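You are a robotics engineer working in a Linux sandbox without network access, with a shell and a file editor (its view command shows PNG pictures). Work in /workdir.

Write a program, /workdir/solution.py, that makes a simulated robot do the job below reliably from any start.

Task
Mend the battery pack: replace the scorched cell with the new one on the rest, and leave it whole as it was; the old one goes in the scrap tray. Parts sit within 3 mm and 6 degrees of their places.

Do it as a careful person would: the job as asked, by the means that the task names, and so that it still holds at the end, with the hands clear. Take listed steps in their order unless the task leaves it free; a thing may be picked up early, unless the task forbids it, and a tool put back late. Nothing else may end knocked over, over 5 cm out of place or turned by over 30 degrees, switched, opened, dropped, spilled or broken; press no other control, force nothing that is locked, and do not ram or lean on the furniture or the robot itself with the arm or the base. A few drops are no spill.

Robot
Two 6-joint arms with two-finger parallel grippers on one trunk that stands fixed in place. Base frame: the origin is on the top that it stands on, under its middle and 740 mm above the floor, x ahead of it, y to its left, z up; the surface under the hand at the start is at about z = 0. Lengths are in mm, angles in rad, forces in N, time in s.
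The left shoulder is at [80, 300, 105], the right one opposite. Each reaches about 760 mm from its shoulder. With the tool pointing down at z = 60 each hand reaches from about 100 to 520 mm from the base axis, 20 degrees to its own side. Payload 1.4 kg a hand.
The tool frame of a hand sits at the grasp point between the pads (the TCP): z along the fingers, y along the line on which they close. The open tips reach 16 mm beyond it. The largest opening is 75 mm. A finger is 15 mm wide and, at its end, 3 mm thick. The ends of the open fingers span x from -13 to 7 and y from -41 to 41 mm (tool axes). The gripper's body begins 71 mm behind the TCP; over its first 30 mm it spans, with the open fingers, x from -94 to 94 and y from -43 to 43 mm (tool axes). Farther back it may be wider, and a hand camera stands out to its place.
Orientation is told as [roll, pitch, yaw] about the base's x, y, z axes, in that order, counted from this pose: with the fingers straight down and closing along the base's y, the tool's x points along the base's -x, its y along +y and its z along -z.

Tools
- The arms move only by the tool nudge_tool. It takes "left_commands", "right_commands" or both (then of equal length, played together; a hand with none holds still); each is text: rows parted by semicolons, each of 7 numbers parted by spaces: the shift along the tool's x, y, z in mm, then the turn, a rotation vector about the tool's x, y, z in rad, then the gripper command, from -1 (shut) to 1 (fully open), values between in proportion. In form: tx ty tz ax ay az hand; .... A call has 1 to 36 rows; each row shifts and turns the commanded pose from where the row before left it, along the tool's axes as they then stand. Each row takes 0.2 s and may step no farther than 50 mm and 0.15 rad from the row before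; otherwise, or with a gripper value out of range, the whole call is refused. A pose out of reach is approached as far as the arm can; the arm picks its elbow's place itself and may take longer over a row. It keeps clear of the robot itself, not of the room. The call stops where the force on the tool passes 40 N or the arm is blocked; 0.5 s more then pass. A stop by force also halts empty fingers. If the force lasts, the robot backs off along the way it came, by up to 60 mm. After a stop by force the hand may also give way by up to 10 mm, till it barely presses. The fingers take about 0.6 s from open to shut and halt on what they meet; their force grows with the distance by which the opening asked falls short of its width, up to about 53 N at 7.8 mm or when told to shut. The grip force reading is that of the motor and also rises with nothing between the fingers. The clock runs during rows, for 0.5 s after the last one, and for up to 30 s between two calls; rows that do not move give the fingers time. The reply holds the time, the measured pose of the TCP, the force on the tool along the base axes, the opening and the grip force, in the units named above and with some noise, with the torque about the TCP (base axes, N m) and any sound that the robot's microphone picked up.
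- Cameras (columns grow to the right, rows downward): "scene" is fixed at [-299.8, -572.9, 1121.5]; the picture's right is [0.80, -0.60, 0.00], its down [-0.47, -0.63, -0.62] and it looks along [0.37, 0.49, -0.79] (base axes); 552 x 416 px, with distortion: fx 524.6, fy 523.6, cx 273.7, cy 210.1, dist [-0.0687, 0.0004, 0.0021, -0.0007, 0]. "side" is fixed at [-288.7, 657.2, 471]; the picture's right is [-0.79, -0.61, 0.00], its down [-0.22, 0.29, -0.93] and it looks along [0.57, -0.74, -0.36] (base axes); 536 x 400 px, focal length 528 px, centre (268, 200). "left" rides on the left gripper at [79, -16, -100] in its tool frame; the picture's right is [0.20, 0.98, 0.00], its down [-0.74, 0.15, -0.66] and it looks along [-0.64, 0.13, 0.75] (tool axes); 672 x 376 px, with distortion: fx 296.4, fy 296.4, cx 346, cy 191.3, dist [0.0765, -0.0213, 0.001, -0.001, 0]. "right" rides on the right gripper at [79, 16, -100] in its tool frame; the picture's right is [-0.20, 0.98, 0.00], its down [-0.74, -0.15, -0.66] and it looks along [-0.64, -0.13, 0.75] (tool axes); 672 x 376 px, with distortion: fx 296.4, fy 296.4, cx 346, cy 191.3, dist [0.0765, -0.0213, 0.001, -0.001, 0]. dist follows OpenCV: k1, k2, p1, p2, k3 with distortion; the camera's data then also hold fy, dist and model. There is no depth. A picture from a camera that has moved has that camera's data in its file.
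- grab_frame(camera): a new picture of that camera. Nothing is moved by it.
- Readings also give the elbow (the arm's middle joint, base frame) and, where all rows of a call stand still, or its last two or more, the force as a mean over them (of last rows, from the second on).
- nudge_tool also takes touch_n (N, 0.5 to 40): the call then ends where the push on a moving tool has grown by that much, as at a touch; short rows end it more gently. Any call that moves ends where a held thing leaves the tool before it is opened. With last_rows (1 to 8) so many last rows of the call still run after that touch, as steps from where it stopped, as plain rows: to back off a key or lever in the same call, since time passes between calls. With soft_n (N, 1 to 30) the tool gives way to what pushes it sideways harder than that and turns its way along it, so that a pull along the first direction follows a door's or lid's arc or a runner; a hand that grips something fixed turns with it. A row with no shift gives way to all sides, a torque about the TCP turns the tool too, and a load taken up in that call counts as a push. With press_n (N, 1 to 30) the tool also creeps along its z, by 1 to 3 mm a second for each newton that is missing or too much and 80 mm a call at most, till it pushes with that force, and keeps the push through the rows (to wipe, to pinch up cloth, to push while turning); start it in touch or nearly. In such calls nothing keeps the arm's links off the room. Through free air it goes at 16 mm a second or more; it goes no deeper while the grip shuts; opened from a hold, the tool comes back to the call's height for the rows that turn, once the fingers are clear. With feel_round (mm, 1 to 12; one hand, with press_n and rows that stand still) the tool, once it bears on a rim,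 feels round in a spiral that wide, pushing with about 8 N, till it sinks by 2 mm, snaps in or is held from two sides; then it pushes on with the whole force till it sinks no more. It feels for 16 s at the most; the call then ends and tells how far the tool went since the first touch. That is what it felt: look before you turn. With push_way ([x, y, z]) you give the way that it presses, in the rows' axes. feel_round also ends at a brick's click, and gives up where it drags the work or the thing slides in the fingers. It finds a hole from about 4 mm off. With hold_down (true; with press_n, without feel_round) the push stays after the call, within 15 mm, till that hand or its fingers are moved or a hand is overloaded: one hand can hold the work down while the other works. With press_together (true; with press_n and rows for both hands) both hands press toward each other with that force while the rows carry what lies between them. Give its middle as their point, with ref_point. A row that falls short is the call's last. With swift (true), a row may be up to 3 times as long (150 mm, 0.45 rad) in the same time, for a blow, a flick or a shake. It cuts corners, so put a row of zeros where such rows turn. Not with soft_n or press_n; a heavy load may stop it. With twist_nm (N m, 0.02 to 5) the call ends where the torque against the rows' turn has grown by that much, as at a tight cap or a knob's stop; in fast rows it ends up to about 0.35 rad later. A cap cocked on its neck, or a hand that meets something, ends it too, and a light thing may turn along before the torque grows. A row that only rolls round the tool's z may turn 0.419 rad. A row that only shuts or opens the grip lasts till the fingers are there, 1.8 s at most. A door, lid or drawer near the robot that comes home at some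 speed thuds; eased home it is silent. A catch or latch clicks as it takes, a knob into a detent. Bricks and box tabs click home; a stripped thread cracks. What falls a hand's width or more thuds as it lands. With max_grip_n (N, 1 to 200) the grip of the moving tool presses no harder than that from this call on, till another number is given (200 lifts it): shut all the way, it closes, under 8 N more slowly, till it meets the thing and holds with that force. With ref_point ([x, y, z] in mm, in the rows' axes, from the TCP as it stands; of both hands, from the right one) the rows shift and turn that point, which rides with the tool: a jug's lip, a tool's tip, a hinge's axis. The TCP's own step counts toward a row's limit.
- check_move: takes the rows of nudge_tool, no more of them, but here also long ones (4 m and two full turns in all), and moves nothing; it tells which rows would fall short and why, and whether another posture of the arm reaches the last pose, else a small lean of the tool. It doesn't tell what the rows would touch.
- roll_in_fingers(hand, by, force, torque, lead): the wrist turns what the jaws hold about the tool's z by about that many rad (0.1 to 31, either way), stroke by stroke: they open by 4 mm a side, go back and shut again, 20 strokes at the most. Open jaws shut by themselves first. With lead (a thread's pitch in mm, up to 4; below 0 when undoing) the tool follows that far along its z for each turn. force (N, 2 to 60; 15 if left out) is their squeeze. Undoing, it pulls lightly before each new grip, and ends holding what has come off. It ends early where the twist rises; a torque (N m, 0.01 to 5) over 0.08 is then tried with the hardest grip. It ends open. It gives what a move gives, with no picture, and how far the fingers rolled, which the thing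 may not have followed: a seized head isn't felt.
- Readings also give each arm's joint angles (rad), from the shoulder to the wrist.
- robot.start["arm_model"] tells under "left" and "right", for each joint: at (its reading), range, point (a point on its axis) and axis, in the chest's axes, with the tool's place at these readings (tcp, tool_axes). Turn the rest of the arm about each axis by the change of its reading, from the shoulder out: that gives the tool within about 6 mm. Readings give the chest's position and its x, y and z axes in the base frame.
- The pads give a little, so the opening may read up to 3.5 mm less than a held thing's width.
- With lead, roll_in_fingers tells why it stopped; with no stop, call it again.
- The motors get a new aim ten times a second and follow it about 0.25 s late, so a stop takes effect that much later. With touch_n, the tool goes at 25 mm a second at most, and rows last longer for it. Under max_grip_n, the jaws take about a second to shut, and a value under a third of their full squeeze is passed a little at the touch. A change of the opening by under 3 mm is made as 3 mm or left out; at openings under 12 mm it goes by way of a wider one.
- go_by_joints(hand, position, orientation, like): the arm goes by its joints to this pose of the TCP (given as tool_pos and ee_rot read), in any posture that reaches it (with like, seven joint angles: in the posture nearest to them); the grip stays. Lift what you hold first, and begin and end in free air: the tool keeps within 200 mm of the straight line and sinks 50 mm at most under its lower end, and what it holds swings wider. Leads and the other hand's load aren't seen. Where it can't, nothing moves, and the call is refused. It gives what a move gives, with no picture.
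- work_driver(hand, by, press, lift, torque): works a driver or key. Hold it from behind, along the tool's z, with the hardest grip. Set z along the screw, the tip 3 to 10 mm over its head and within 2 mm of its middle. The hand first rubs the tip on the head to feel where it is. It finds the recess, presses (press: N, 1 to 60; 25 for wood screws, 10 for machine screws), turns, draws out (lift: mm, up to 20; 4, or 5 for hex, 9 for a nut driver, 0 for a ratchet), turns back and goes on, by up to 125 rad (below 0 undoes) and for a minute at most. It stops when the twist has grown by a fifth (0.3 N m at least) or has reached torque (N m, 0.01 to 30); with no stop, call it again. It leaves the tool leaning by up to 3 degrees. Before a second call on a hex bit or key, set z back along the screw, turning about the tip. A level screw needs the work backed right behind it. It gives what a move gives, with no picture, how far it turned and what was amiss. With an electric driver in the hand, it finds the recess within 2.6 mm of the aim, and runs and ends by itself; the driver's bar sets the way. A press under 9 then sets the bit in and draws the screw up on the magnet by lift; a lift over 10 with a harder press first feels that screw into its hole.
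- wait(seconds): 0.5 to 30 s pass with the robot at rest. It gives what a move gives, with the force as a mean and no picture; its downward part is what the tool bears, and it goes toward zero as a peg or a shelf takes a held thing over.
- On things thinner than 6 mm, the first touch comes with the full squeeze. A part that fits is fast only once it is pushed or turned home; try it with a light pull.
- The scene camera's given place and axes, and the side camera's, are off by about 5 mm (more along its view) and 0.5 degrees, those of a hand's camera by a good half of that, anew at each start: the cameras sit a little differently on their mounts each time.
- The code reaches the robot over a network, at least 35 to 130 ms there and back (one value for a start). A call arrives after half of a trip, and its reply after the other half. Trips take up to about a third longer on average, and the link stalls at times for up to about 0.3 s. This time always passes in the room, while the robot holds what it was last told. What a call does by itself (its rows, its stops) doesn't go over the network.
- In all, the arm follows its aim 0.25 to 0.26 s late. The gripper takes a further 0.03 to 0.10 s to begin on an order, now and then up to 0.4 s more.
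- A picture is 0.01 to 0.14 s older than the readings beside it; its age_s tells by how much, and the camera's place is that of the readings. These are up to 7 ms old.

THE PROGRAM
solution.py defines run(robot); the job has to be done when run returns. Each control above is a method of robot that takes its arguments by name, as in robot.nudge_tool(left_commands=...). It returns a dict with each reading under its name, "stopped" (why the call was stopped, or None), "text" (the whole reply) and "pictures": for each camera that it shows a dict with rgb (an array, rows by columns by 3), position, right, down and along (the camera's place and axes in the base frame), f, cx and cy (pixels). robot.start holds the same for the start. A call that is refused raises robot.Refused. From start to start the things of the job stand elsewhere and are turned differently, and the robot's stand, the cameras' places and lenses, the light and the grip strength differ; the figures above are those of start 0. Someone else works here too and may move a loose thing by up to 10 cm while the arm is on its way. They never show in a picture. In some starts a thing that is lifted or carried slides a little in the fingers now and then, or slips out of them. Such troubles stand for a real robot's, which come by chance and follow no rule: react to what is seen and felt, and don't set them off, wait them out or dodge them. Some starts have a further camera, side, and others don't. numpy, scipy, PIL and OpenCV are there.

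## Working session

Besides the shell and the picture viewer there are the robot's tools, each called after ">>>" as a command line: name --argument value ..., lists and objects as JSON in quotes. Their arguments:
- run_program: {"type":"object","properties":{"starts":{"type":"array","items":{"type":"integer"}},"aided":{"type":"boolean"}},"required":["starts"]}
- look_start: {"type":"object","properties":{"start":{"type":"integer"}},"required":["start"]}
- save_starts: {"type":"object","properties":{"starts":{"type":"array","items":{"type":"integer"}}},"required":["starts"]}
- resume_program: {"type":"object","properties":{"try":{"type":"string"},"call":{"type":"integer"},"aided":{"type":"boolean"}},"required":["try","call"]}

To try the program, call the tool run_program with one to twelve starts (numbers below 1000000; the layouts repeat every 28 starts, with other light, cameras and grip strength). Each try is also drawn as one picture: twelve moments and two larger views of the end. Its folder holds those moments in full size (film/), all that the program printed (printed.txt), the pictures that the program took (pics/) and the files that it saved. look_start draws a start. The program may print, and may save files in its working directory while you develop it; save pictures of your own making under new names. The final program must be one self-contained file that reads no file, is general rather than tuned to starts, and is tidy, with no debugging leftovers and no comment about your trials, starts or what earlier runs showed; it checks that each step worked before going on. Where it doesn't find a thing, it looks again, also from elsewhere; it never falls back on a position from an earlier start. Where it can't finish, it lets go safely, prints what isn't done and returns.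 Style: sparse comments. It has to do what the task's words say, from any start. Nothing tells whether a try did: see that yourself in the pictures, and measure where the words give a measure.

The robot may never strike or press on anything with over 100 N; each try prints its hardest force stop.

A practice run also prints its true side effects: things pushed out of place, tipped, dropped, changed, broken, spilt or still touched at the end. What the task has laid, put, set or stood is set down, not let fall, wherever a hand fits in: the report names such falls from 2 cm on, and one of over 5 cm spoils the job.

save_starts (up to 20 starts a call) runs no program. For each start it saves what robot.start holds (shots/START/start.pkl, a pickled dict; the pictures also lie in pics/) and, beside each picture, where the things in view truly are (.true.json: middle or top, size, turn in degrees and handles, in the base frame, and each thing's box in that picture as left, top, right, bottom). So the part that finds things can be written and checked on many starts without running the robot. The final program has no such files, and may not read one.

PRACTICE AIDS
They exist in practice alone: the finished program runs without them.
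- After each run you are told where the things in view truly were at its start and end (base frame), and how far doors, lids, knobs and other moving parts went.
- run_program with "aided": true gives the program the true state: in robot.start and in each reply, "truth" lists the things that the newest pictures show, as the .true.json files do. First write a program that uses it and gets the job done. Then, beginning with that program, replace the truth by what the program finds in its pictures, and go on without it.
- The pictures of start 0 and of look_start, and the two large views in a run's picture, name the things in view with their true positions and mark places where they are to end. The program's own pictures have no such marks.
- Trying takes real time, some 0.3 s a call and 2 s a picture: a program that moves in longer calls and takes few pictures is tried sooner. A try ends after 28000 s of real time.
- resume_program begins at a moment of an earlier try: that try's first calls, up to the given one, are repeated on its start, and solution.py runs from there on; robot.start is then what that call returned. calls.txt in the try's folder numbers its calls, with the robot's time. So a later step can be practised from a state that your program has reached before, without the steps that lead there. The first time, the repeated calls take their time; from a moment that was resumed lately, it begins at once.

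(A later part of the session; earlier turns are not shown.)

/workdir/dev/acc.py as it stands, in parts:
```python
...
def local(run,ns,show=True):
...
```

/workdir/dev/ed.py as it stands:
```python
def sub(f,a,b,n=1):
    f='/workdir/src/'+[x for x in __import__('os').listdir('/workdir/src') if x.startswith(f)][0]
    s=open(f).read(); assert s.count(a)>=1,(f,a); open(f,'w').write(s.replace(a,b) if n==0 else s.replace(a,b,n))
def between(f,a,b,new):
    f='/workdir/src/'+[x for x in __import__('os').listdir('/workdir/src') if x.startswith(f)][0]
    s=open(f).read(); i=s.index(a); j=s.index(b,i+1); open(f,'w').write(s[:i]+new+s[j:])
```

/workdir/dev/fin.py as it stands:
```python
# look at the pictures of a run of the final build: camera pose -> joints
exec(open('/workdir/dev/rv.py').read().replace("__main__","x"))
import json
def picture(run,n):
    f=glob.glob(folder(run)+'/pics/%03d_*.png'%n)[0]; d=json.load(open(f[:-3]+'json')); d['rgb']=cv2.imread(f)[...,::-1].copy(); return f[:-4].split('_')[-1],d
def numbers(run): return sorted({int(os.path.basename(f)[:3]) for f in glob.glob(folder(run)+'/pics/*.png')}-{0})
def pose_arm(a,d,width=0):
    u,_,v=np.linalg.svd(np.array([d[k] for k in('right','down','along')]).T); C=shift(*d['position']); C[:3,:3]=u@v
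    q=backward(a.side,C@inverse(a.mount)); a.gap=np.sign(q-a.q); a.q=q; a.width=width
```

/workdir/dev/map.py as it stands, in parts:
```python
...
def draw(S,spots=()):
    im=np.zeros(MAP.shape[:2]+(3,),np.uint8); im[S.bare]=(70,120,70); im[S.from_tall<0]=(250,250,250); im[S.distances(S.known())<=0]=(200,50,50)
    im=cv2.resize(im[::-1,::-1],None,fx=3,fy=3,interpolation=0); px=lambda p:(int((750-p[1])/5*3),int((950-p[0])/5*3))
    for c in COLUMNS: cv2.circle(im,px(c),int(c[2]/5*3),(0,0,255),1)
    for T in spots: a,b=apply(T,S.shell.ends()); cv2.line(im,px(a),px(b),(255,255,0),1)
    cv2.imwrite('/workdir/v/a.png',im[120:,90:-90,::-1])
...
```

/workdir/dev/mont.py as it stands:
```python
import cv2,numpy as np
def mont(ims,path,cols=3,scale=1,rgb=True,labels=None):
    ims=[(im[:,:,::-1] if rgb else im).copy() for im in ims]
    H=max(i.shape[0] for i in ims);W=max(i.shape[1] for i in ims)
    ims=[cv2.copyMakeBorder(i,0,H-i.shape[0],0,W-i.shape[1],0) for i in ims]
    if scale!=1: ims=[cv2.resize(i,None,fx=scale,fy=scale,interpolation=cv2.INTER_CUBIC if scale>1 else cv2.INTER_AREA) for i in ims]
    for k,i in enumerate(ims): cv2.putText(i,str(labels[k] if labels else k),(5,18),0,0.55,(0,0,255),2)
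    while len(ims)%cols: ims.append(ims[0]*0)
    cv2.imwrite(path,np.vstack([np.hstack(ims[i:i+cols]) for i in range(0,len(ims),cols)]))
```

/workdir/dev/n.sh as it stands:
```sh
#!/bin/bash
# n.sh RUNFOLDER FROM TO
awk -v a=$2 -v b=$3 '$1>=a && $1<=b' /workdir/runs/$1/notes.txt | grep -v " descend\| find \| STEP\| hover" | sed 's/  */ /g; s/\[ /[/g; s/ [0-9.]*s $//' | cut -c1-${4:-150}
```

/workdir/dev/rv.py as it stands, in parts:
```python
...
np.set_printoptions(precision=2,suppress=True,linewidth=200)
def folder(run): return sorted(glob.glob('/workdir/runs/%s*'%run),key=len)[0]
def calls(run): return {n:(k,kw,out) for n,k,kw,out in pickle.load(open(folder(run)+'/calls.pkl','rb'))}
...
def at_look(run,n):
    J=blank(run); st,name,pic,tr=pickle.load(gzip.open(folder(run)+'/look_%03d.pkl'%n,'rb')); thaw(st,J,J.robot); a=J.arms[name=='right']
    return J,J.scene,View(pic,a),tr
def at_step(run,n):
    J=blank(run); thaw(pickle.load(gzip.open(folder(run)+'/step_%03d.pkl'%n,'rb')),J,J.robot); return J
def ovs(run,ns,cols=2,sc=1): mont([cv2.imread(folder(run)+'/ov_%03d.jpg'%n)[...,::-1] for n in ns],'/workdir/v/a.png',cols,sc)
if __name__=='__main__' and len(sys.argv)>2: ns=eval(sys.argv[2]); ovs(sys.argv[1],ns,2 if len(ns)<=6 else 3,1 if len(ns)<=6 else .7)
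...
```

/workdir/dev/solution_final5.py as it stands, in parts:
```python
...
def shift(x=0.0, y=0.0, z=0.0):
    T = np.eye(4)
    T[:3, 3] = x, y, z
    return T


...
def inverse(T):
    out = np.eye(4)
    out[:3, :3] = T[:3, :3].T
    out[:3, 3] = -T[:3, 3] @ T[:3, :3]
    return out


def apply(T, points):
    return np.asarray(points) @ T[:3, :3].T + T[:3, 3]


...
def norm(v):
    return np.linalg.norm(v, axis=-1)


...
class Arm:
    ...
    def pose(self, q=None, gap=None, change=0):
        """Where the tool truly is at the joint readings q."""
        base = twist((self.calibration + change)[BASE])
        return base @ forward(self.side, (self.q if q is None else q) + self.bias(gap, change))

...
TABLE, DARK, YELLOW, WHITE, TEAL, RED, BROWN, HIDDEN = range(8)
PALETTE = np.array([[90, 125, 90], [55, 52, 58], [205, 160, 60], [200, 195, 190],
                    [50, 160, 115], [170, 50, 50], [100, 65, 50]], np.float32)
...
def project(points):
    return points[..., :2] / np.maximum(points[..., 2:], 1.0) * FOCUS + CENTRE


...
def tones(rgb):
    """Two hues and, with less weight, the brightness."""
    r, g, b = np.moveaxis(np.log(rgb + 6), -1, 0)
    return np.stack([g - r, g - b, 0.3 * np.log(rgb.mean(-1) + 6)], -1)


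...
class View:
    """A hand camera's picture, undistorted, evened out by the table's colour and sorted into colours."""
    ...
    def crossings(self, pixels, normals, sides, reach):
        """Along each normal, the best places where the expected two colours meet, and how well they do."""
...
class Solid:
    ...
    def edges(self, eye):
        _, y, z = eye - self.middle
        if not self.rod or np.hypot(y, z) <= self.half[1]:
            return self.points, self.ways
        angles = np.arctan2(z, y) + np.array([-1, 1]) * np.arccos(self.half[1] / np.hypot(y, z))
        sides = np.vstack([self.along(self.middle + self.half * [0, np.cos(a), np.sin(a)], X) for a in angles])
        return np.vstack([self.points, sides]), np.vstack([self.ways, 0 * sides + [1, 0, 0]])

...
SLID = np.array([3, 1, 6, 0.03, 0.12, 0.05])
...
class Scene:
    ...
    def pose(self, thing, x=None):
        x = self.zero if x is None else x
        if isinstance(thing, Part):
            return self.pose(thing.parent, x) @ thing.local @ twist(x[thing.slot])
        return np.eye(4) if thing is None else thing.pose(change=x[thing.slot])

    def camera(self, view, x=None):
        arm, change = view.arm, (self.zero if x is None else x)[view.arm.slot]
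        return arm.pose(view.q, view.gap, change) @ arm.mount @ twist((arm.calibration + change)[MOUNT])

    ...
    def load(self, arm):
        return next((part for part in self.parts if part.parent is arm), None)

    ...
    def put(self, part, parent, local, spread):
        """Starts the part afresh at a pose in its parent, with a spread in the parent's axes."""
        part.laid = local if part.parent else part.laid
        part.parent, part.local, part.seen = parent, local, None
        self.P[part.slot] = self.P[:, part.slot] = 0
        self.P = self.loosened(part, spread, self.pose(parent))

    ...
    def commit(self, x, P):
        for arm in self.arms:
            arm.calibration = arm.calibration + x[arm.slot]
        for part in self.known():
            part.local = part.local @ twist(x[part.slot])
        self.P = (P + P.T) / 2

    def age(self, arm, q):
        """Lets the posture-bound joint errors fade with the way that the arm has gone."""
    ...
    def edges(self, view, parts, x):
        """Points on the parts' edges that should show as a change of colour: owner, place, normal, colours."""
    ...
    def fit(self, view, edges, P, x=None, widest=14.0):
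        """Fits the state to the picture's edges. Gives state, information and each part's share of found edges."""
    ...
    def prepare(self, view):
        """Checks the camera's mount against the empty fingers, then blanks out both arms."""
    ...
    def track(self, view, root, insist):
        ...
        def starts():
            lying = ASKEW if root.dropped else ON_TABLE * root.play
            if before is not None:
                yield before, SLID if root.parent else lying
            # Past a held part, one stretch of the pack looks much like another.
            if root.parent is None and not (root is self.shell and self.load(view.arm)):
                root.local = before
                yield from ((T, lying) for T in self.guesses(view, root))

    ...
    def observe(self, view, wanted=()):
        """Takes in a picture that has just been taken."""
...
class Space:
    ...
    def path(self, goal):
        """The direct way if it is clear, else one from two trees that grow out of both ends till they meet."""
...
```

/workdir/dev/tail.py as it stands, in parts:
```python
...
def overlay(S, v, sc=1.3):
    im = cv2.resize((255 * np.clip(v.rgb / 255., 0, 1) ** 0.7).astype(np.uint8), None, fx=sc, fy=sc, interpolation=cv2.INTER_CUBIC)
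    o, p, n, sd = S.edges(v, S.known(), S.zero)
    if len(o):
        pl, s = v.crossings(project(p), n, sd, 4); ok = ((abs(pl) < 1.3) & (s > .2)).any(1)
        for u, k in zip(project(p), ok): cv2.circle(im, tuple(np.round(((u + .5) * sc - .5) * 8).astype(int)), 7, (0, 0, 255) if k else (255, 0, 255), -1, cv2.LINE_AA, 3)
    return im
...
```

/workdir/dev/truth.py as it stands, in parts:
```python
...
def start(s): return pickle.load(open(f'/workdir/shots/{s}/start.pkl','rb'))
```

View /workdir/v/a.png

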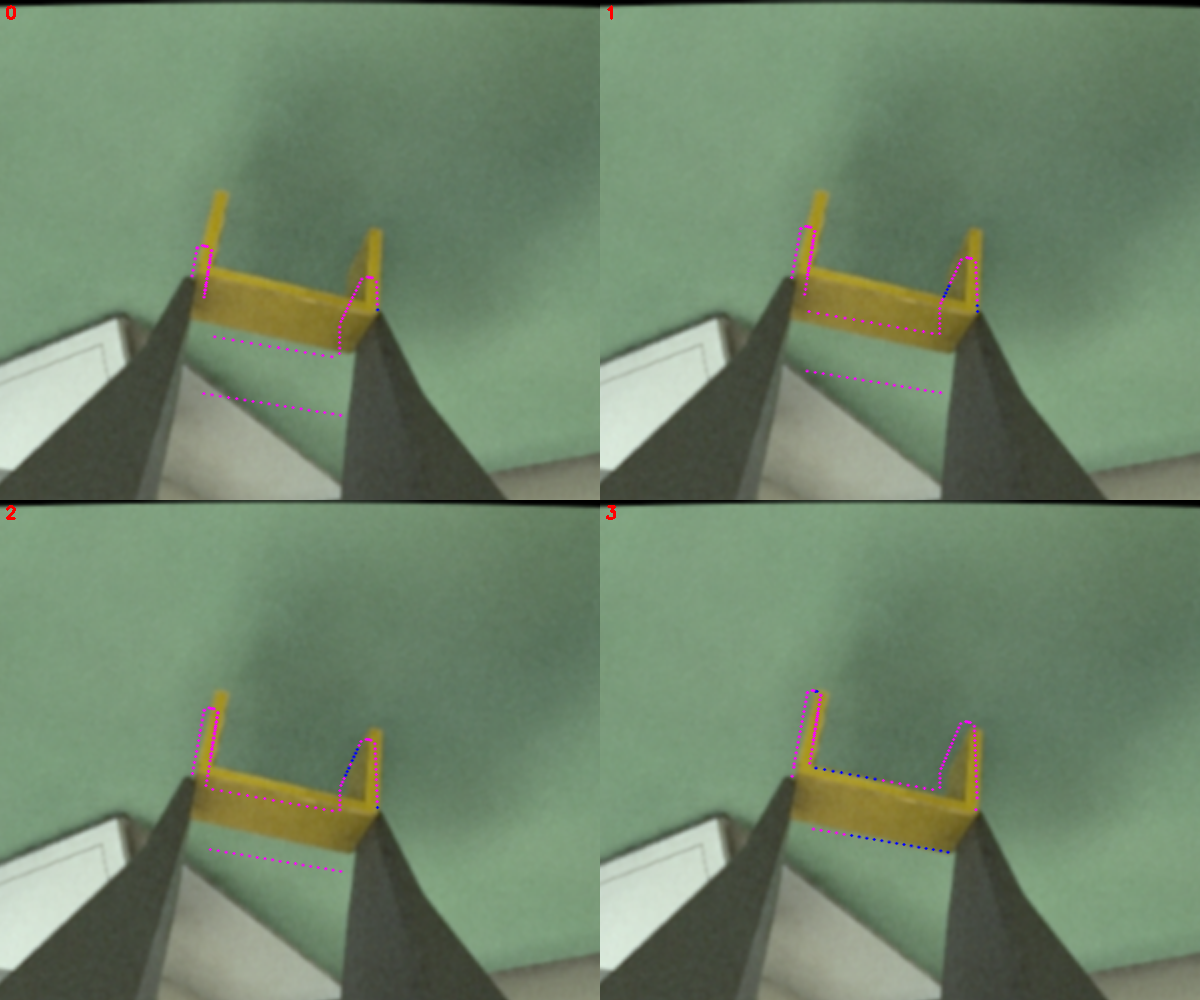

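```bash
cd /workdir && ls runs | awk -F_ '{print $1}' | uniq -c | tail -22 | tr '\n' ' '; echo; for r in 04 05; do for w in clip lid "new cell" "scorched cell" pack; do echo $r $w $(grep -h -A1 "lay_down . *.* 0\? *T\|lay_down" runs/${r}*/notes.txt | grep -c "look . $w OK") $(grep -h -A1 "lay_down" runs/${r}*/notes.txt | grep -c "look . $w MISS"); done; done
cat > /tmp/t.py <<'E'
exec(open('/workdir/dev/fin.py').read())
n0=63
ims=[]
for d0 in (12,18):
  J=at_step('056_start3033',n0); S=J.scene; a=J.arms[0]; c=S.load(a)
  base=c.local.copy(); S.put(c,a,c.local@shift(z=-d0),SLID)
  name,d=picture('055_start3033',92); pose_arm(a,d,a.width)
  v=View(d,a); S.age(a,a.q); S.prepare(v)
  x,H,q=S.fit(v,lambda x:S.edges(v,[c],x),S.P,widest=9); print(q.get(None),x[c.slot]); S.commit(x,S.P)
  ims.append(overlay(S,v,4)[350:750,1100:1700])
mont(ims,'/workdir/v/a.png',2,1)
E
python3 /tmp/t.py
```

```text
      8 035       8 036       8 037       6 038       4 039      10 040       3 041      10 042       5 043      12 044       1 045       1 046       3 047      12 048      12 049       1 050       1 051       1 052       6 053       3 054      12 055       4 056 
04 clip 22 2
04 lid 11 0
04 new cell 2 2
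04 scorched cell 0 1
04 pack 21 0
05 clip 31 6
05 lid 12 1
05 new cell 2 0
05 scorched cell 0 0
05 pack 26 0
0.5842147220434915 [ 0.25 -1.14 -5.81 -0.05 -0.03 -0.01]
0.5695985693835435 [ 0.24 -1.12  0.16 -0.05 -0.03 -0.01]
```

View /workdir/v/a.png

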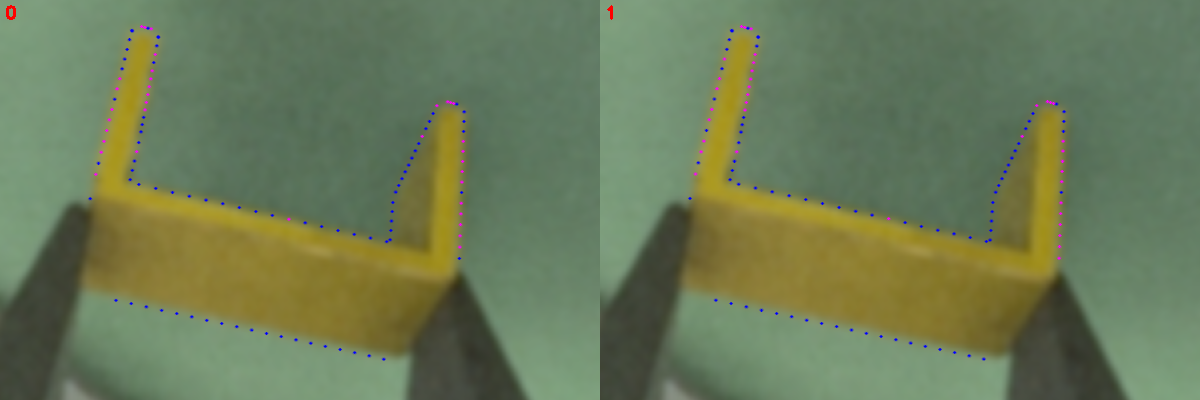

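```bash
cd /workdir && cat >> /tmp/t.py <<'E'
o,p,n,sd=S.edges(v,[c],S.zero); pl,sc=v.crossings(project(p),n,sd,5)
loc=apply(inverse(S.pose(c))@S.camera(v),p)
out=np.where(sd[:,0]==YELLOW,1,-1)
for l,a_,b,s in list(zip(loc,pl[:,0]*out,sc[:,0],sd))[::4]: print(l.round(1),round(a_,2),round(b,2),s)
print(v.rgb[112,305:322].round())
E
python3 /tmp/t.py; python3 - <<'E'
import json,glob
for f in glob.glob('/workdir/shots/0/**/*.true.json',recursive=True)[:1]:
    for t in json.load(open(f)):
        if 'clip' in t['name'] or 'lid' in t['name']: print(t)
E
```

```text
0.5842147220434915 [ 0.25 -1.14 -5.81 -0.05 -0.03 -0.01]
0.5695985693835435 [ 0.24 -1.12  0.16 -0.05 -0.03 -0.01]
[ 8.2 20.4 13.3] -0.21 1.0 [2 0]
[ -9.1 -12.   13.3] -1.14 1.0 [2 0]
[-9.1 -4.6 13.3] -0.91 1.0 [2 0]
[-9.1  2.8 13.3] -0.87 1.0 [2 0]
[-9.1 10.2 13.3] -0.66 1.0 [2 0]
[  9.2 -12.   10.7] -0.86 0.53 [0 2]
[ 9.2 -4.6 10.7] -0.56 0.53 [0 2]
[ 9.2  2.8 10.7] -0.61 0.92 [0 2]
[ 9.2 10.2 10.7] -0.19 0.97 [0 2]
[ -8.1 -17.3 -13. ] 0.1 1.0 [2 0]
[ -2.7 -17.3 -13. ] -0.34 1.0 [2 0]
[  2.7 -17.3 -13. ] -1.73 1.0 [2 0]
[  8.2 -17.3 -13. ] -1.63 1.0 [2 0]
[  9.2 -18.3 -13. ] -1.53 1.0 [0 2]
[ -9.1 -17.3  -7.1] -0.33 1.0 [0 2]
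[  9.2 -20.5  -8.8] -0.08 0.24 [2 0]
[  9.2 -20.5  -2.3] -0.11 0.11 [2 0]
[  9.2 -20.5   4.2] -5.0 0.0 [2 0]
[  9.2 -20.5  10.7] -0.69 0.11 [2 0]
[ -4.1  17.3 -13. ] 11285.08 0.0 [0 2]
[  1.4  17.3 -13. ] -11071.68 0.0 [0 2]
[  6.8  17.3 -13. ] -0.53 0.28 [0 2]
[  9.2  18.7 -13. ] -1.2 0.71 [0 2]
[ -9.1  17.3 -10.4] -1.09 0.14 [2 0]
[  9.2  17.3 -12. ] -0.12 1.0 [2 0]
[ 9.2 20.4 -7.1] -0.3 0.0 [0 2]
[ 9.2 20.4 -0.7] -0.08 0.25 [0 2]
[ 9.2 20.4  5.8] -59836.94 0.0 [0 2]
[[135. 118.  22.]
 [138. 117.  14.]
 [137. 115.  10.]
 [135. 114.  12.]
 [132. 116.  23.]
 [124. 116.  39.]
 [104. 106.  50.]
 [ 83.  96.  55.]
 [ 73.  93.  61.]
 [ 71.  93.  66.]
 [ 68.  91.  67.]
 [ 66.  89.  66.]
 [ 65.  88.  65.]
 [ 65.  88.  65.]
 [ 64.  88.  64.]
 [ 64.  89.  64.]
 [ 64.  89.  64.]]Traceback (most recent call last):
  File "<stdin>", line 4, in <module>
TypeError: string indices must be integers, not 'str'
```

```bash
cd /workdir && ls dev; cat > solution.py <<'E'
def run(robot):
    print(robot.start['text'][:1500])
E
```

```text
acc.py
cal.py
check.py
cm.py
cm2.py
data.py
e1.py
e10.py
e11.py
e12.py
e13.py
e14.py
e15.py
e2.py
e3.py
e4.py
e5.py
e6.py
e7.py
e8.py
e9.py
ed.py
exp.py
exp_lag.py
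f1.py
f2.py
f3.py
fin.py
g1.py
g2.py
g3.py
geo.py
h1.py
h2.py
h3.py
h4.py
h5.py
h6.py
h7.py
h8.py
hd.py
id1.py
id2.py
id3.py
k1.py
kin.py
lay.py
lib0.py
lid.py
map.py
mont.py
moves.py
n.sh
off.py
p1.py
p2.py
p3.py
p4.py
pics.py
plot.py
pm.py
presses.py
pulls.py
r21.py
reach.py
reg_cell.py
rv.py
s.sh
self.py
self2.py
self3.py
solution_032.py
solution_final1.py
solution_final2.py
solution_final3.py
solution_final4.py
solution_final5.py
sph.py
src_bak1
src_bak2
src_bak3
src_bak4
src_bak5
src_bak6
src_bak7
src_bak8
sun.py
sun0.pkl
sun1.pkl
sun_r.py
sv.py
t1.pkl
t1.py
t2.pkl
t2.py
t3.py
t4.py
tail.py
truth.py
vis0.py
```

>>> resume_program --try "055_start3033" --call 123

```text
start 3033: the program ran to its end; ended at 284 s after 0 calls; force stops 0; side effects: pack clip0 is still touched; picture: runs/057_start3033/film.png
truly, at the start (base frame, mm): battery shell middle [358.0, -49.0, 8.0], turned -47.0 degrees; cell middle [166.0, -139.0, 9.0], turned -74.0 degrees; battery lid middle [353.0, -54.0, 15.0], turned -47.0 degrees; lid clip middle [283.0, 23.0, 15.0], turned -47.0 degrees; lid clip middle [424.0, -130.0, 15.0], turned -47.0 degrees; scrap tray top [278.0, -229.0, 4.0], turned -83.0 degrees; scrap tray middle [278.0, -229.0, 14.0], turned -83.0 degrees; leaflet middle [499.0, 37.0, 133.0], turned -46.0 degrees; rest middle [78.0, 92.0, 7.0], turned -45.0 degrees; switch plate middle [-92.0, 375.0, 16.0], turned -45.0 degrees
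truly, at the end (base frame, mm): battery shell middle [297.0, -28.0, 8.0], turned -45.0 degrees; cell middle [166.0, -139.0, 9.0], turned -74.0 degrees; battery lid middle [292.0, -32.0, 15.0], turned -45.0 degrees; lid clip middle [113.0, 512.0, 72.0], turned 115.0 degrees; lid clip middle [366.0, -106.0, 15.0], turned -45.0 degrees; scrap tray top [278.0, -229.0, 4.0], turned -83.0 degrees; switch plate middle [-92.0, 375.0, 16.0], turned -45.0 degrees; leaflet middle [-132.0, 674.0, 133.0], turned -45.0 degrees; thumb nut middle [-134.0, 332.0, 12.0], turned 45.0 degrees; keycap board middle [-152.0, 315.0, 7.0], turned -45.0 degrees; orange keycap middle [-135.0, 250.0, 12.0], turned -45.0 degrees; purple keycap middle [-176.0, 291.0, 12.0], turned -45.0 degrees; green keycap middle [-217.0, 332.0, 12.0], turned -45.0 degrees; scrap tray middle [278.0, -229.0, 14.0], turned -83.0 degrees; red keycap middle [-176.0, 209.0, 12.0], turned -45.0 degrees; rest middle [78.0, 92.0, 7.0], turned -45.0 degrees
t: 284.2
left_tool_pos: [107.4, 529.4, 109.1]
left_ee_rot: [-0.225, -0.455, 2.134]
left_force: [-1.6, -1.0, -1.4]
left_wrist_torque: [0.12, -0.05, 0.07]
left_gripper_width: 40.0
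left_grasp_force: 51.9
left_joint angles: [-1.391, -0.478, 0.0, 2.29, 0.841, 1.698, 0.66]
left_elbow: [41.9, 199.8, 338.9]
right_tool_pos: [244.5, -282.2, 434.6]
right_ee_rot: [-0.019, -1.121, 0.112]
right_force: [1.0, -0.8, 0.6]
right_wrist_torque: [0.01, 0.02, 0.0]
right_gripper_width: 0.0
right_grasp_force: 34.8
right_joint angles: [0.117, -0.459, 0.0, 1.045, 1.436, 1.593, 0.002]
right_elbow: [-36.1, -311.0, 342.0]
left joints allow a turn about the tool's z of: [2.967, -1.396]
the left forearm leant on something, up to 45 N
chest position: [0.1, 0.0, 105.0]
chest axes: [[1.0, -0.0001, 0.0], [0.0001, 1.0, 0.0], [0.0, 0.0, 1.0]]
hardest press of base, trunk or arm so far: 44 N
stops so far: 1
stopped in row 5 (left hand): the arm was blocked (forearm on something outside); the commanded pose is now the measured one
```

>>> resume_program --try "055_start3033" --call 138

```text
start 3033: the program ran to its end; ended at 319 s after 0 calls; force stops 0; side effects: pack clip0 is still touched; picture: runs/058_start3033/film.png
truly, at the start (base frame, mm): battery shell middle [358.0, -49.0, 8.0], turned -47.0 degrees; cell middle [166.0, -139.0, 9.0], turned -74.0 degrees; battery lid middle [353.0, -54.0, 15.0], turned -47.0 degrees; lid clip middle [283.0, 23.0, 15.0], turned -47.0 degrees; lid clip middle [424.0, -130.0, 15.0], turned -47.0 degrees; scrap tray top [278.0, -229.0, 4.0], turned -83.0 degrees; scrap tray middle [278.0, -229.0, 14.0], turned -83.0 degrees; leaflet middle [499.0, 37.0, 133.0], turned -46.0 degrees; rest middle [78.0, 92.0, 7.0], turned -45.0 degrees; switch plate middle [-92.0, 375.0, 16.0], turned -45.0 degrees
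truly, at the end (base frame, mm): battery shell middle [297.0, -28.0, 8.0], turned -45.0 degrees; cell middle [166.0, -139.0, 9.0], turned -74.0 degrees; battery lid middle [292.0, -32.0, 15.0], turned -45.0 degrees; lid clip middle [251.0, 347.0, 137.0], turned -23.0 degrees; lid clip middle [366.0, -106.0, 15.0], turned -45.0 degrees; scrap tray top [278.0, -229.0, 4.0], turned -83.0 degrees; rest middle [78.0, 92.0, 7.0], turned -45.0 degrees; switch plate middle [-92.0, 375.0, 16.0], turned -45.0 degrees; leaflet middle [500.0, 39.0, 133.0], turned -47.0 degrees; scrap tray middle [278.0, -229.0, 14.0], turned -83.0 degrees; keycap board middle [-152.0, 315.0, 7.0], turned -45.0 degrees
t: 319.3
left_tool_pos: [252.0, 346.4, 167.4]
left_ee_rot: [0.078, -0.251, -0.367]
left_force: [-1.3, -0.3, -0.5]
left_wrist_torque: [0.04, 0.01, 0.09]
left_gripper_width: 40.0
left_grasp_force: 51.9
left_joint angles: [-0.176, -0.36, 0.0, 1.937, 1.307, 1.51, -0.524]
left_elbow: [-12.1, 286.8, 351.9]
right_tool_pos: [244.8, -281.9, 434.0]
right_ee_rot: [-0.017, -1.119, 0.113]
right_force: [0.9, -0.6, 1.0]
right_wrist_torque: [0.0, 0.03, -0.01]
right_gripper_width: 0.0
right_grasp_force: 34.8
right_joint angles: [0.119, -0.459, 0.0, 1.047, 1.436, 1.593, 0.002]
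right_elbow: [-36.1, -311.0, 342.0]
left joints allow a turn about the tool's z of: [1.571, -2.967]
the left forearm leant on something, up to 15 N
chest position: [0.1, -0.1, 105.0]
chest axes: [[1.0, 0.0, 0.0], [0.0, 1.0, 0.0], [0.0, 0.0, 1.0]]
hardest press of base, trunk or arm so far: 44 N
stops so far: 3
stopped in row 7 (left hand): the arm was blocked; the commanded pose is now the measured one
```

```bash
cd /workdir && cp dev/solution_final5.py solution.py; ls runs | tail -3
```

```text
056_start3033
057_start3033
058_start3033
```

```bash
cd /workdir && cat dev/map.py; cat > /tmp/t.py <<'E'
import glob,pickle,re
for f in sorted(glob.glob('/workdir/runs/0[345]*/calls.pkl')):
    L=pickle.load(open(f,'rb')); hits=[(n,m) for n,k,kw,o in L for m in re.findall(r'the (\w+ \w+) leant on (.*)',o['text'])]
    if hits: print(f.split('/')[-2],len(L),hits[:4])
print(len(glob.glob('/workdir/runs/0[345]*/calls.pkl')))
E
python3 /tmp/t.py; du -sh runs; df -h /workdir | tail -1
```

```text
exec(open('/workdir/dev/rv.py').read().replace("__main__","x"))
def draw(S,spots=()):
    im=np.zeros(MAP.shape[:2]+(3,),np.uint8); im[S.bare]=(70,120,70); im[S.from_tall<0]=(250,250,250); im[S.distances(S.known())<=0]=(200,50,50)
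    im=cv2.resize(im[::-1,::-1],None,fx=3,fy=3,interpolation=0); px=lambda p:(int((750-p[1])/5*3),int((950-p[0])/5*3))
    for c in COLUMNS: cv2.circle(im,px(c),int(c[2]/5*3),(0,0,255),1)
    for T in spots: a,b=apply(T,S.shell.ends()); cv2.line(im,px(a),px(b),(255,255,0),1)
    cv2.imwrite('/workdir/v/a.png',im[120:,90:-90,::-1])
def able(S,part):
    c,*r=plan_pull(S,part)
    if c>UNFIT: return 'NONE'
    a,g,l,(held,h,o)=r; seat=part.local[0,3]; place=apply(held.local@h,[0,0,12])[0]; s=np.sign(seat-place); lev=(148+s*seat)/(148+s*place)
    p=35*a.pushing(a.joints(S.pose(part)@g),35)[1]; hh=35*a.other.pushing(a.other.joints(S.pose(held)@h),-35)[1]
    return '%s p%.0f h%.0f/%.2f=%.0f%s(%.1f)'%(a.name[0],p,hh,lev,min(p-2,(hh+3)/lev),'g' if o else 'p',c)
032_start9 132 [(123, ('left forearm', 'something, up to 8 N')), (124, ('left forearm', 'something, up to 6 N'))]
043_start2037 433 [(253, ('right forearm', 'something, up to 16 N'))]
053_start3017 338 [(82, ('right forearm', 'something, up to 15 N')), (258, ('right forearm', 'something, up to 11 N')), (260, ('right forearm', 'something, up to 10 N'))]
78
8.8G	runs
/dev/vda        252G   11G   71G  13% /
```

```bash
cd /workdir && cat > /tmp/t.py <<'E'
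exec(open('/workdir/dev/map.py').read())
J=at_step('056_start3033',22); S=J.scene; draw(S); m=cv2.imread('/workdir/v/a.png')[...,::-1]
ns=sorted(int(f[-7:-4]) for f in glob.glob(folder('056_start3033')+'/look_*.pkl'))[:9]; print(ns)
ims=[]
for n in ns[1:5]:
    J2,S2,v,tr=at_look('056_start3033',n); ims+=[cv2.resize(np.clip(v.rgb,0,255).astype(np.uint8),(400,224)),cv2.resize(PALETTE[v.colours].astype(np.uint8),(400,224))]
right=np.vstack([np.hstack(ims[i:i+2]) for i in range(0,8,2)])
out=np.zeros((max(len(m),len(right)),m.shape[1]+800,3),np.uint8); out[:len(m),:m.shape[1]]=m; out[:len(right),m.shape[1]:]=right
cv2.imwrite('/workdir/v/a.png',out[...,::-1])
E
python3 /tmp/t.py; sed -n 1,200p dev/s.sh; dev/n.sh 043_start2037 245 256; dev/n.sh 053_start3017 76 84;  dev/n.sh 053_start3017 252 262
```

```text
[0, 6, 8, 10, 12, 15, 17, 19, 21]
#!/bin/bash
# s.sh RUN : setbacks per start
for d in /workdir/runs/$1_start*; do echo "== $(basename $d) $(grep -c . $d/notes.txt)"; grep "STEP\|SETBACK" $d/notes.txt | awk '/STEP/{s=$0; next} {sub(/.*STEP /,"",s); print "   " $0 "  [" s "]"}' | sed 's/  */ /g; s/SETBACK //' | head -${2:-8}; grep -h " pop\| snap" $d/notes.txt | awk '{print $1}' | while read n; do grep "^ *$n .* push" $d/notes.txt | awk '{printf "%s ", $5}'; done; echo; done
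245 591.4 close_on right new cell T(9,-3,11|14,t43) 30
247 597.1 look r new cell OK [-0.7 1.4 1. ] [0. 0.4 0.1] new 0.67 0.2s new(-6,-12,4|-2)
249 599.2 look r new cell MISS [0. -0.1 -0.1] [-0. -0. 0.] 0.3s new(-6,-12,4|-2)
251 601.5 look r new cell MISS [0. -0.1 -0.1] [-0. -0. 0.] 0.3s new(-6,-12,4|-2)
251 601.5 SETBACK the new cell is not where it was
251 601.5 recover
251 601.5 withdraw
252 603.5 pick new cell pack .
252 603.5 survey .
255 617.7 look l pack OK [-2.3 -0.6 -0.8] [0.1 0.1 0.1] pack+conn+cell+cell+cell 0.68; scra 0.98; scor 0.64; lid 0.93; clip 0.65 0.3s cel(-4,-5,1|-1)
 77 203.6 look l pack OK [-0.6 0.2 -0. ] [-0.1 0.2 0. ] conn+lid+clip 0.93; scra 0.92 0.3s lid(-7,-1,0|-1)
 79 206.1 settle True [-0.1 -0.2 2.1] [0.4 -0. 0.3]
 81 209.7 push l -35 [198.9 -138. 34.6] F [-0. -1. 27.] other z 427.0 [0. 0. 2.]
 81 209.7 close_on right clip T(-3,-0,11|-0,t32) 62.9
 82 215.2 ! nudge_tool stopped in row 25 (right hand): the arm was blocked; the commanded pose is now the measured one None 
 82 215.2 SETBACK the right hand was held up
 82 215.2 recover
 82 215.2 withdraw
252 507.0 push l -3 [195.9 -106.5 33.6] F [-1. 4. 2.] other z 422.5 [-0. 0. 3.]
253 507.0 look l lid OK [-0.2 0. -0.1] [0.1 0.1 -0. ] lid 0.82; conn 0.80; scra 0.74 0.2s lid(-8,-1,1|-1)
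253 507.0 misfit [-0.7 2.3 1.6 -0.7 0.4 3.6]
253 507.0 release left pack T(0,0,16|0,t0) .
255 510.3 grip l 47 47.2
256 512.3 pick clip pack .
257 516.8 close_on right clip T(-1,-0,11|-0,t16) 62.9
259 524.6 look r clip OK [-3.2 2. -1. ] [0.3 0.5 -0.2] lid 0.93; clip 0.82 0.2s cli(-10,-2,-0|-1)
261 527.1 look r clip OK [0.8 0.6 0.4] [0.1 -0.2 0.1] clip 0.97 0.2s cli(-10,-2,-0|-1)
262 528.4 settle True [0.1 -0.6 -1.8] [0.7 -0.2 0.6]
```

View /workdir/v/a.png

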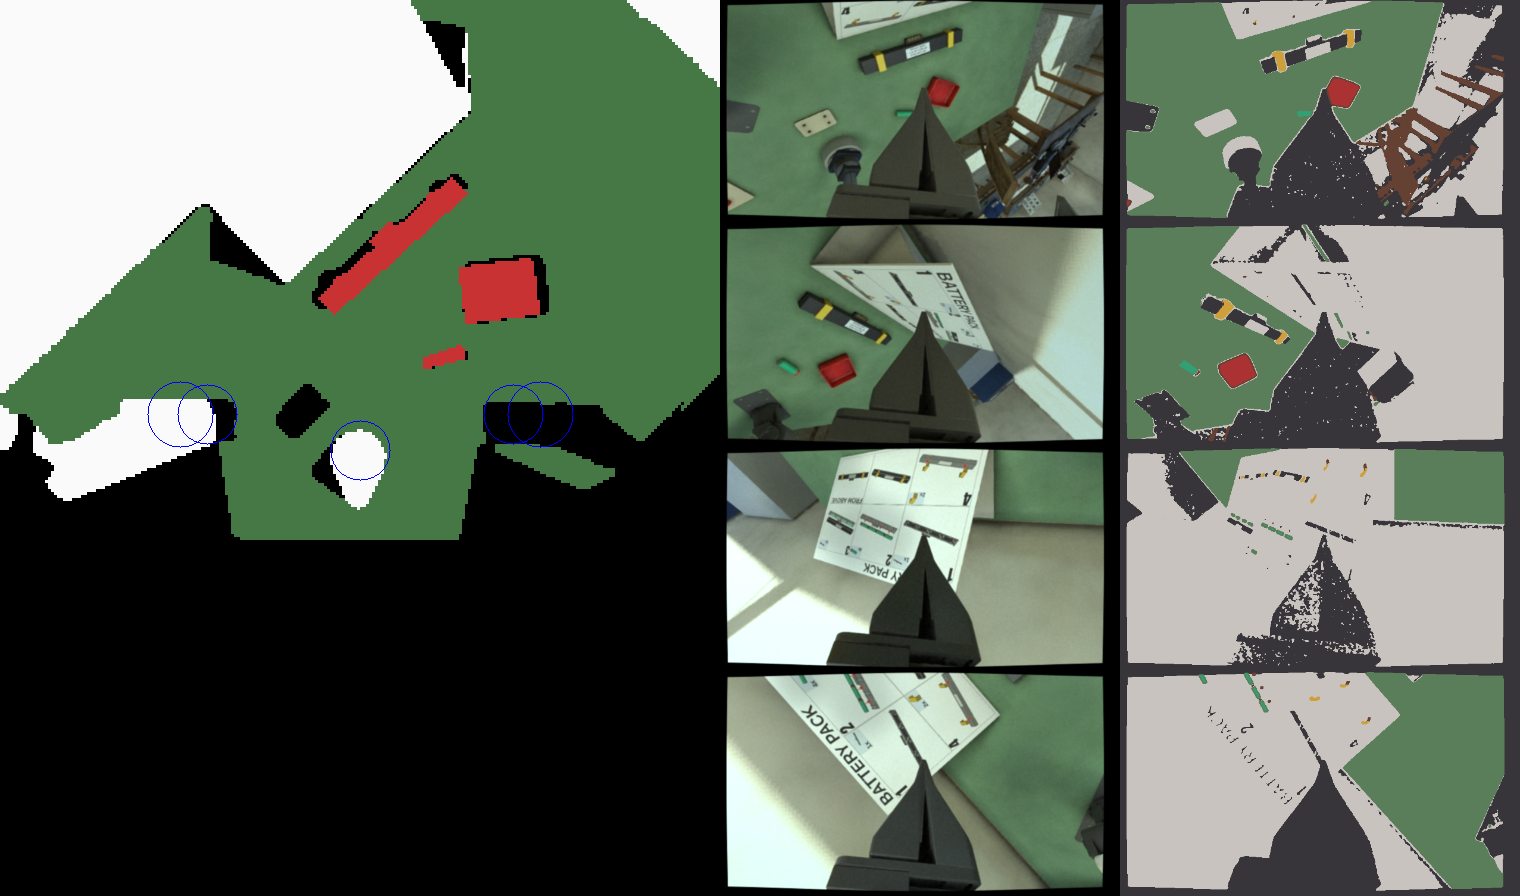

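```bash
cd /workdir && cat > dev/ev.py <<'E'
# replay logged looks with the present source: ev.py OUT "run globs"
exec(open('/workdir/dev/rv.py').read().replace("__main__","x"))
import re
from multiprocessing import Pool
def one(d):
    run=os.path.basename(d); out=[]
    for l in open(d+'/notes.txt'):
        m=re.match(r' *(\d+) +[\d.]+ +look ([lr]) (.*?) (OK|MISS)',l)
        if not m or int(m[1])<22: continue
        n=int(m[1]); J,S,v,tr=at_look(run,n)
        for c in S.clips:
            if c.laid is None: c.laid=c.local
        cand=[p for p in S.parts if p.name==m[3] and not isinstance(p.parent,Part)]
        if len(cand)>1:
            cam=S.camera(v)[:3,3]; cand=sorted([p for p in cand if p.local is not None],key=lambda p:(p.parent is not v.arm,norm(S.pose(p)[:3,3]-v.arm.pose()[:3,3])))
        if not cand: continue
        root=cand[0]; t=time.process_time(); S.observe(v,[root]); load=S.load(v.arm)
        out.append((run,n,root.name,root.seen is v,load and load.name,load and load.seen is v,(inverse(v.arm.pose())@S.pose(root)) if root.local is not None else None,load and load.local,time.process_time()-t))
    return out
ds=[d for g in sys.argv[2].split() for d in sorted(glob.glob('/workdir/runs/%s*'%g)) if os.path.exists(d+'/notes.txt')]
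with Pool(2) as p: R=sum(p.map(one,ds,1),[])
pickle.dump(R,open(sys.argv[1],'wb')); print(len(R))
E
cat > dev/evc.py <<'E'
import pickle,sys,numpy as np,collections
A,B=[{r[:2]:r for r in pickle.load(open(f,'rb'))} for f in sys.argv[1:3]]
c=collections.defaultdict(lambda:np.zeros(3,int)); big=[]; ds=[]
for k in A:
    if k not in B: continue
    a,b=A[k],B[k]; c[a[2]]+=[1,a[3],b[3]]
    if a[4]: c['held '+a[4]]+=[1,a[5],b[5]]
    if a[3] and b[3]:
        d=np.linalg.norm(a[6][:3,3]-b[6][:3,3]); ds.append(d)
        if d>1.5: big.append((k,a[2],round(d,1)))
    if a[4] and np.linalg.norm(a[7][:3,3]-b[7][:3,3])>1.5: big.append((k,'held '+a[4],a[5],b[5],round(np.linalg.norm(a[7][:3,3]-b[7][:3,3]),1)))
    if a[3] and not b[3]: big.append((k,a[2],'LOST'))
for k,v in c.items(): print(k,v)
print(np.percentile(ds,[50,90,99]).round(2)); print(*big,sep='\n'); print('time',sum(r[8] for r in A.values()),sum(r[8] for r in B.values()))
E
export OMP_NUM_THREADS=1 OPENBLAS_NUM_THREADS=1; time python3 dev/ev.py /tmp/ev0.pkl "044 047 053 056"
```

```text
860
real	1m17.658s
user	2m26.861s
sys	0m3.281s
```

```bash
cd /workdir && python3 - <<'E'
exec(open('/workdir/dev/ed.py').read())
sub('c','''    """Two hues and, with less weight, the brightness."""
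    r, g, b = np.moveaxis(np.log(rgb + 6), -1, 0)
    return np.stack([g - r, g - b, 0.3 * np.log(rgb.mean(-1) + 6)], -1)
''','''    """Two hues, no stronger than the palette's, and, with less weight, the brightness."""
    r, g, b = np.moveaxis(np.log(rgb + 6), -1, 0)
    return np.stack([np.clip(g - r, -1.25, 1.2), np.minimum(g - b, 1.05), 0.3 * np.log(rgb.mean(-1) + 6)], -1)
''')
sub('e','''            if before is not None:
                yield before, SLID if root.parent else lying
''','''            if root.parent:
                down = -self.pose(root.parent)[2, :3]
                yield from ((shift(*down * sag) @ before, SLID) for sag in (0, 9, 18))
            elif before is not None:
                yield before, lying
''')
E
export OMP_NUM_THREADS=1 OPENBLAS_NUM_THREADS=1; python3 dev/ev.py /tmp/ev1.pkl "044 047 053 056"; python3 dev/evc.py /tmp/ev0.pkl /tmp/ev1.pkl; ls runs/044*/notes.txt runs/047*/notes.txt | wc -l
```

```text
860
pack [544 531 531]
held pack [26 26 26]
clip [152 146 149]
held clip [139 132 136]
lid [75 73 73]
held lid [43 40 40]
scrap tray [26 26 26]
held scorched cell [13 11 11]
scorched cell [17 13 13]
new cell [46 40 40]
held new cell [29 29 29]
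[0.   0.04 0.21]
(('047_start2063', 233), 'held clip', True, False, np.float64(3.5))
(('053_start3021', 392), 'scorched cell', np.float64(3.5))
time 65.68441184399992 65.72858609399998
3ls: cannot access 'runs/044*/notes.txt': No such file or directory
```

```bash
cd /workdir && ls runs/*/notes.txt | cut -c6-8 | uniq -c | tail -14 | tr '\n' ' '; dev/n.sh 047_start2063 226 240; dev/n.sh 053_start3021 388 394; cat > /tmp/t.py <<'E'
exec(open('/workdir/dev/rv.py').read().replace("__main__","x"))
ims=[]
for run,n in ('047_start2063',233),('053_start3021',392):
    J,S,v,tr=at_look(run,n)
    for c in S.clips:
        if c.laid is None: c.laid=c.local
    ims.append(cv2.imread(folder(run)+'/ov_%03d.jpg'%n)[...,::-1]); S.observe(v,[S.shell if n==233 else S.old]); ims.append(overlay(S,v))
mont(ims,'/workdir/v/a.png',2,1)
E
python3 /tmp/t.py
```

```text
      8 030       6 032       6 034       8 035       8 036       8 037       6 038       4 039       3 041       5 043       3 047       6 053       3 054       4 056 227 462.9 look l pack OK [-0.1 0.2 0.1] [0.1 0. 0. ] clip 0.95; conn+lid 0.80; scra 0.96
227 462.9 settle True [-0.1 -0.1 -0.3] [0.1 0.2 -0. ]
227 462.9 lower left clip T(-104,0,15|0,t0) 22 7
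230 466.7 settle True [-0.2 -0.1 0.2] [0.2 0. 0. ]
232 470.2 misfit [0.2 0.4 3.7 0.2 0.4 3.7]
233 470.2 look l pack OK [-0.1 0.1 0.2] [0. 0. -0.] clip 0.64; conn+lid 0.63; scor 0.75
235 472.5 settle True [-0.2 0.1 -1.1] [0.5 -0. 0. ]
235 472.5 press_in left clip T(-104,0,15|0,t0) 35
237 475.0 push l -12 [234.5 228. 23.6] F [2. -1. 12.] other z 442.9 [0. 0. -1.]
238 476.2 ! nudge_tool None snap 
238 476.2 push l -21 [234.3 227.7 22.3] F [0. -0. 21.] other z 442.9 [1. 1. -1.]
239 477.6 push l -3 [234.3 227.8 22.8] F [0. -1. 5.] other z 442.9 [-0. 1. -1.]
239 477.6 release left pack T(-104,0,15|0,t0) .
388 797.9 look r pack OK [-0.3 -0.7 -0.1] [-0.1 -0.1 0.1] conn+lid+clip 0.94 0.3s lid(-6,1,0|1)
388 797.9 check_tray
390 801.7 look r scrap tray OK [0.9 -1. 0.6] [-0.4 0.2 -0.2] conn+lid+clip+clip 0.76; scra 0.67
392 803.6 look r scorched cell OK [2.3 1. 3.9] [0.1 0.1 -0.1] conn+lid+clip+clip 0.86; scra 0.66; scor 0.75 0.3s sco(-3,-3,4|0)
```

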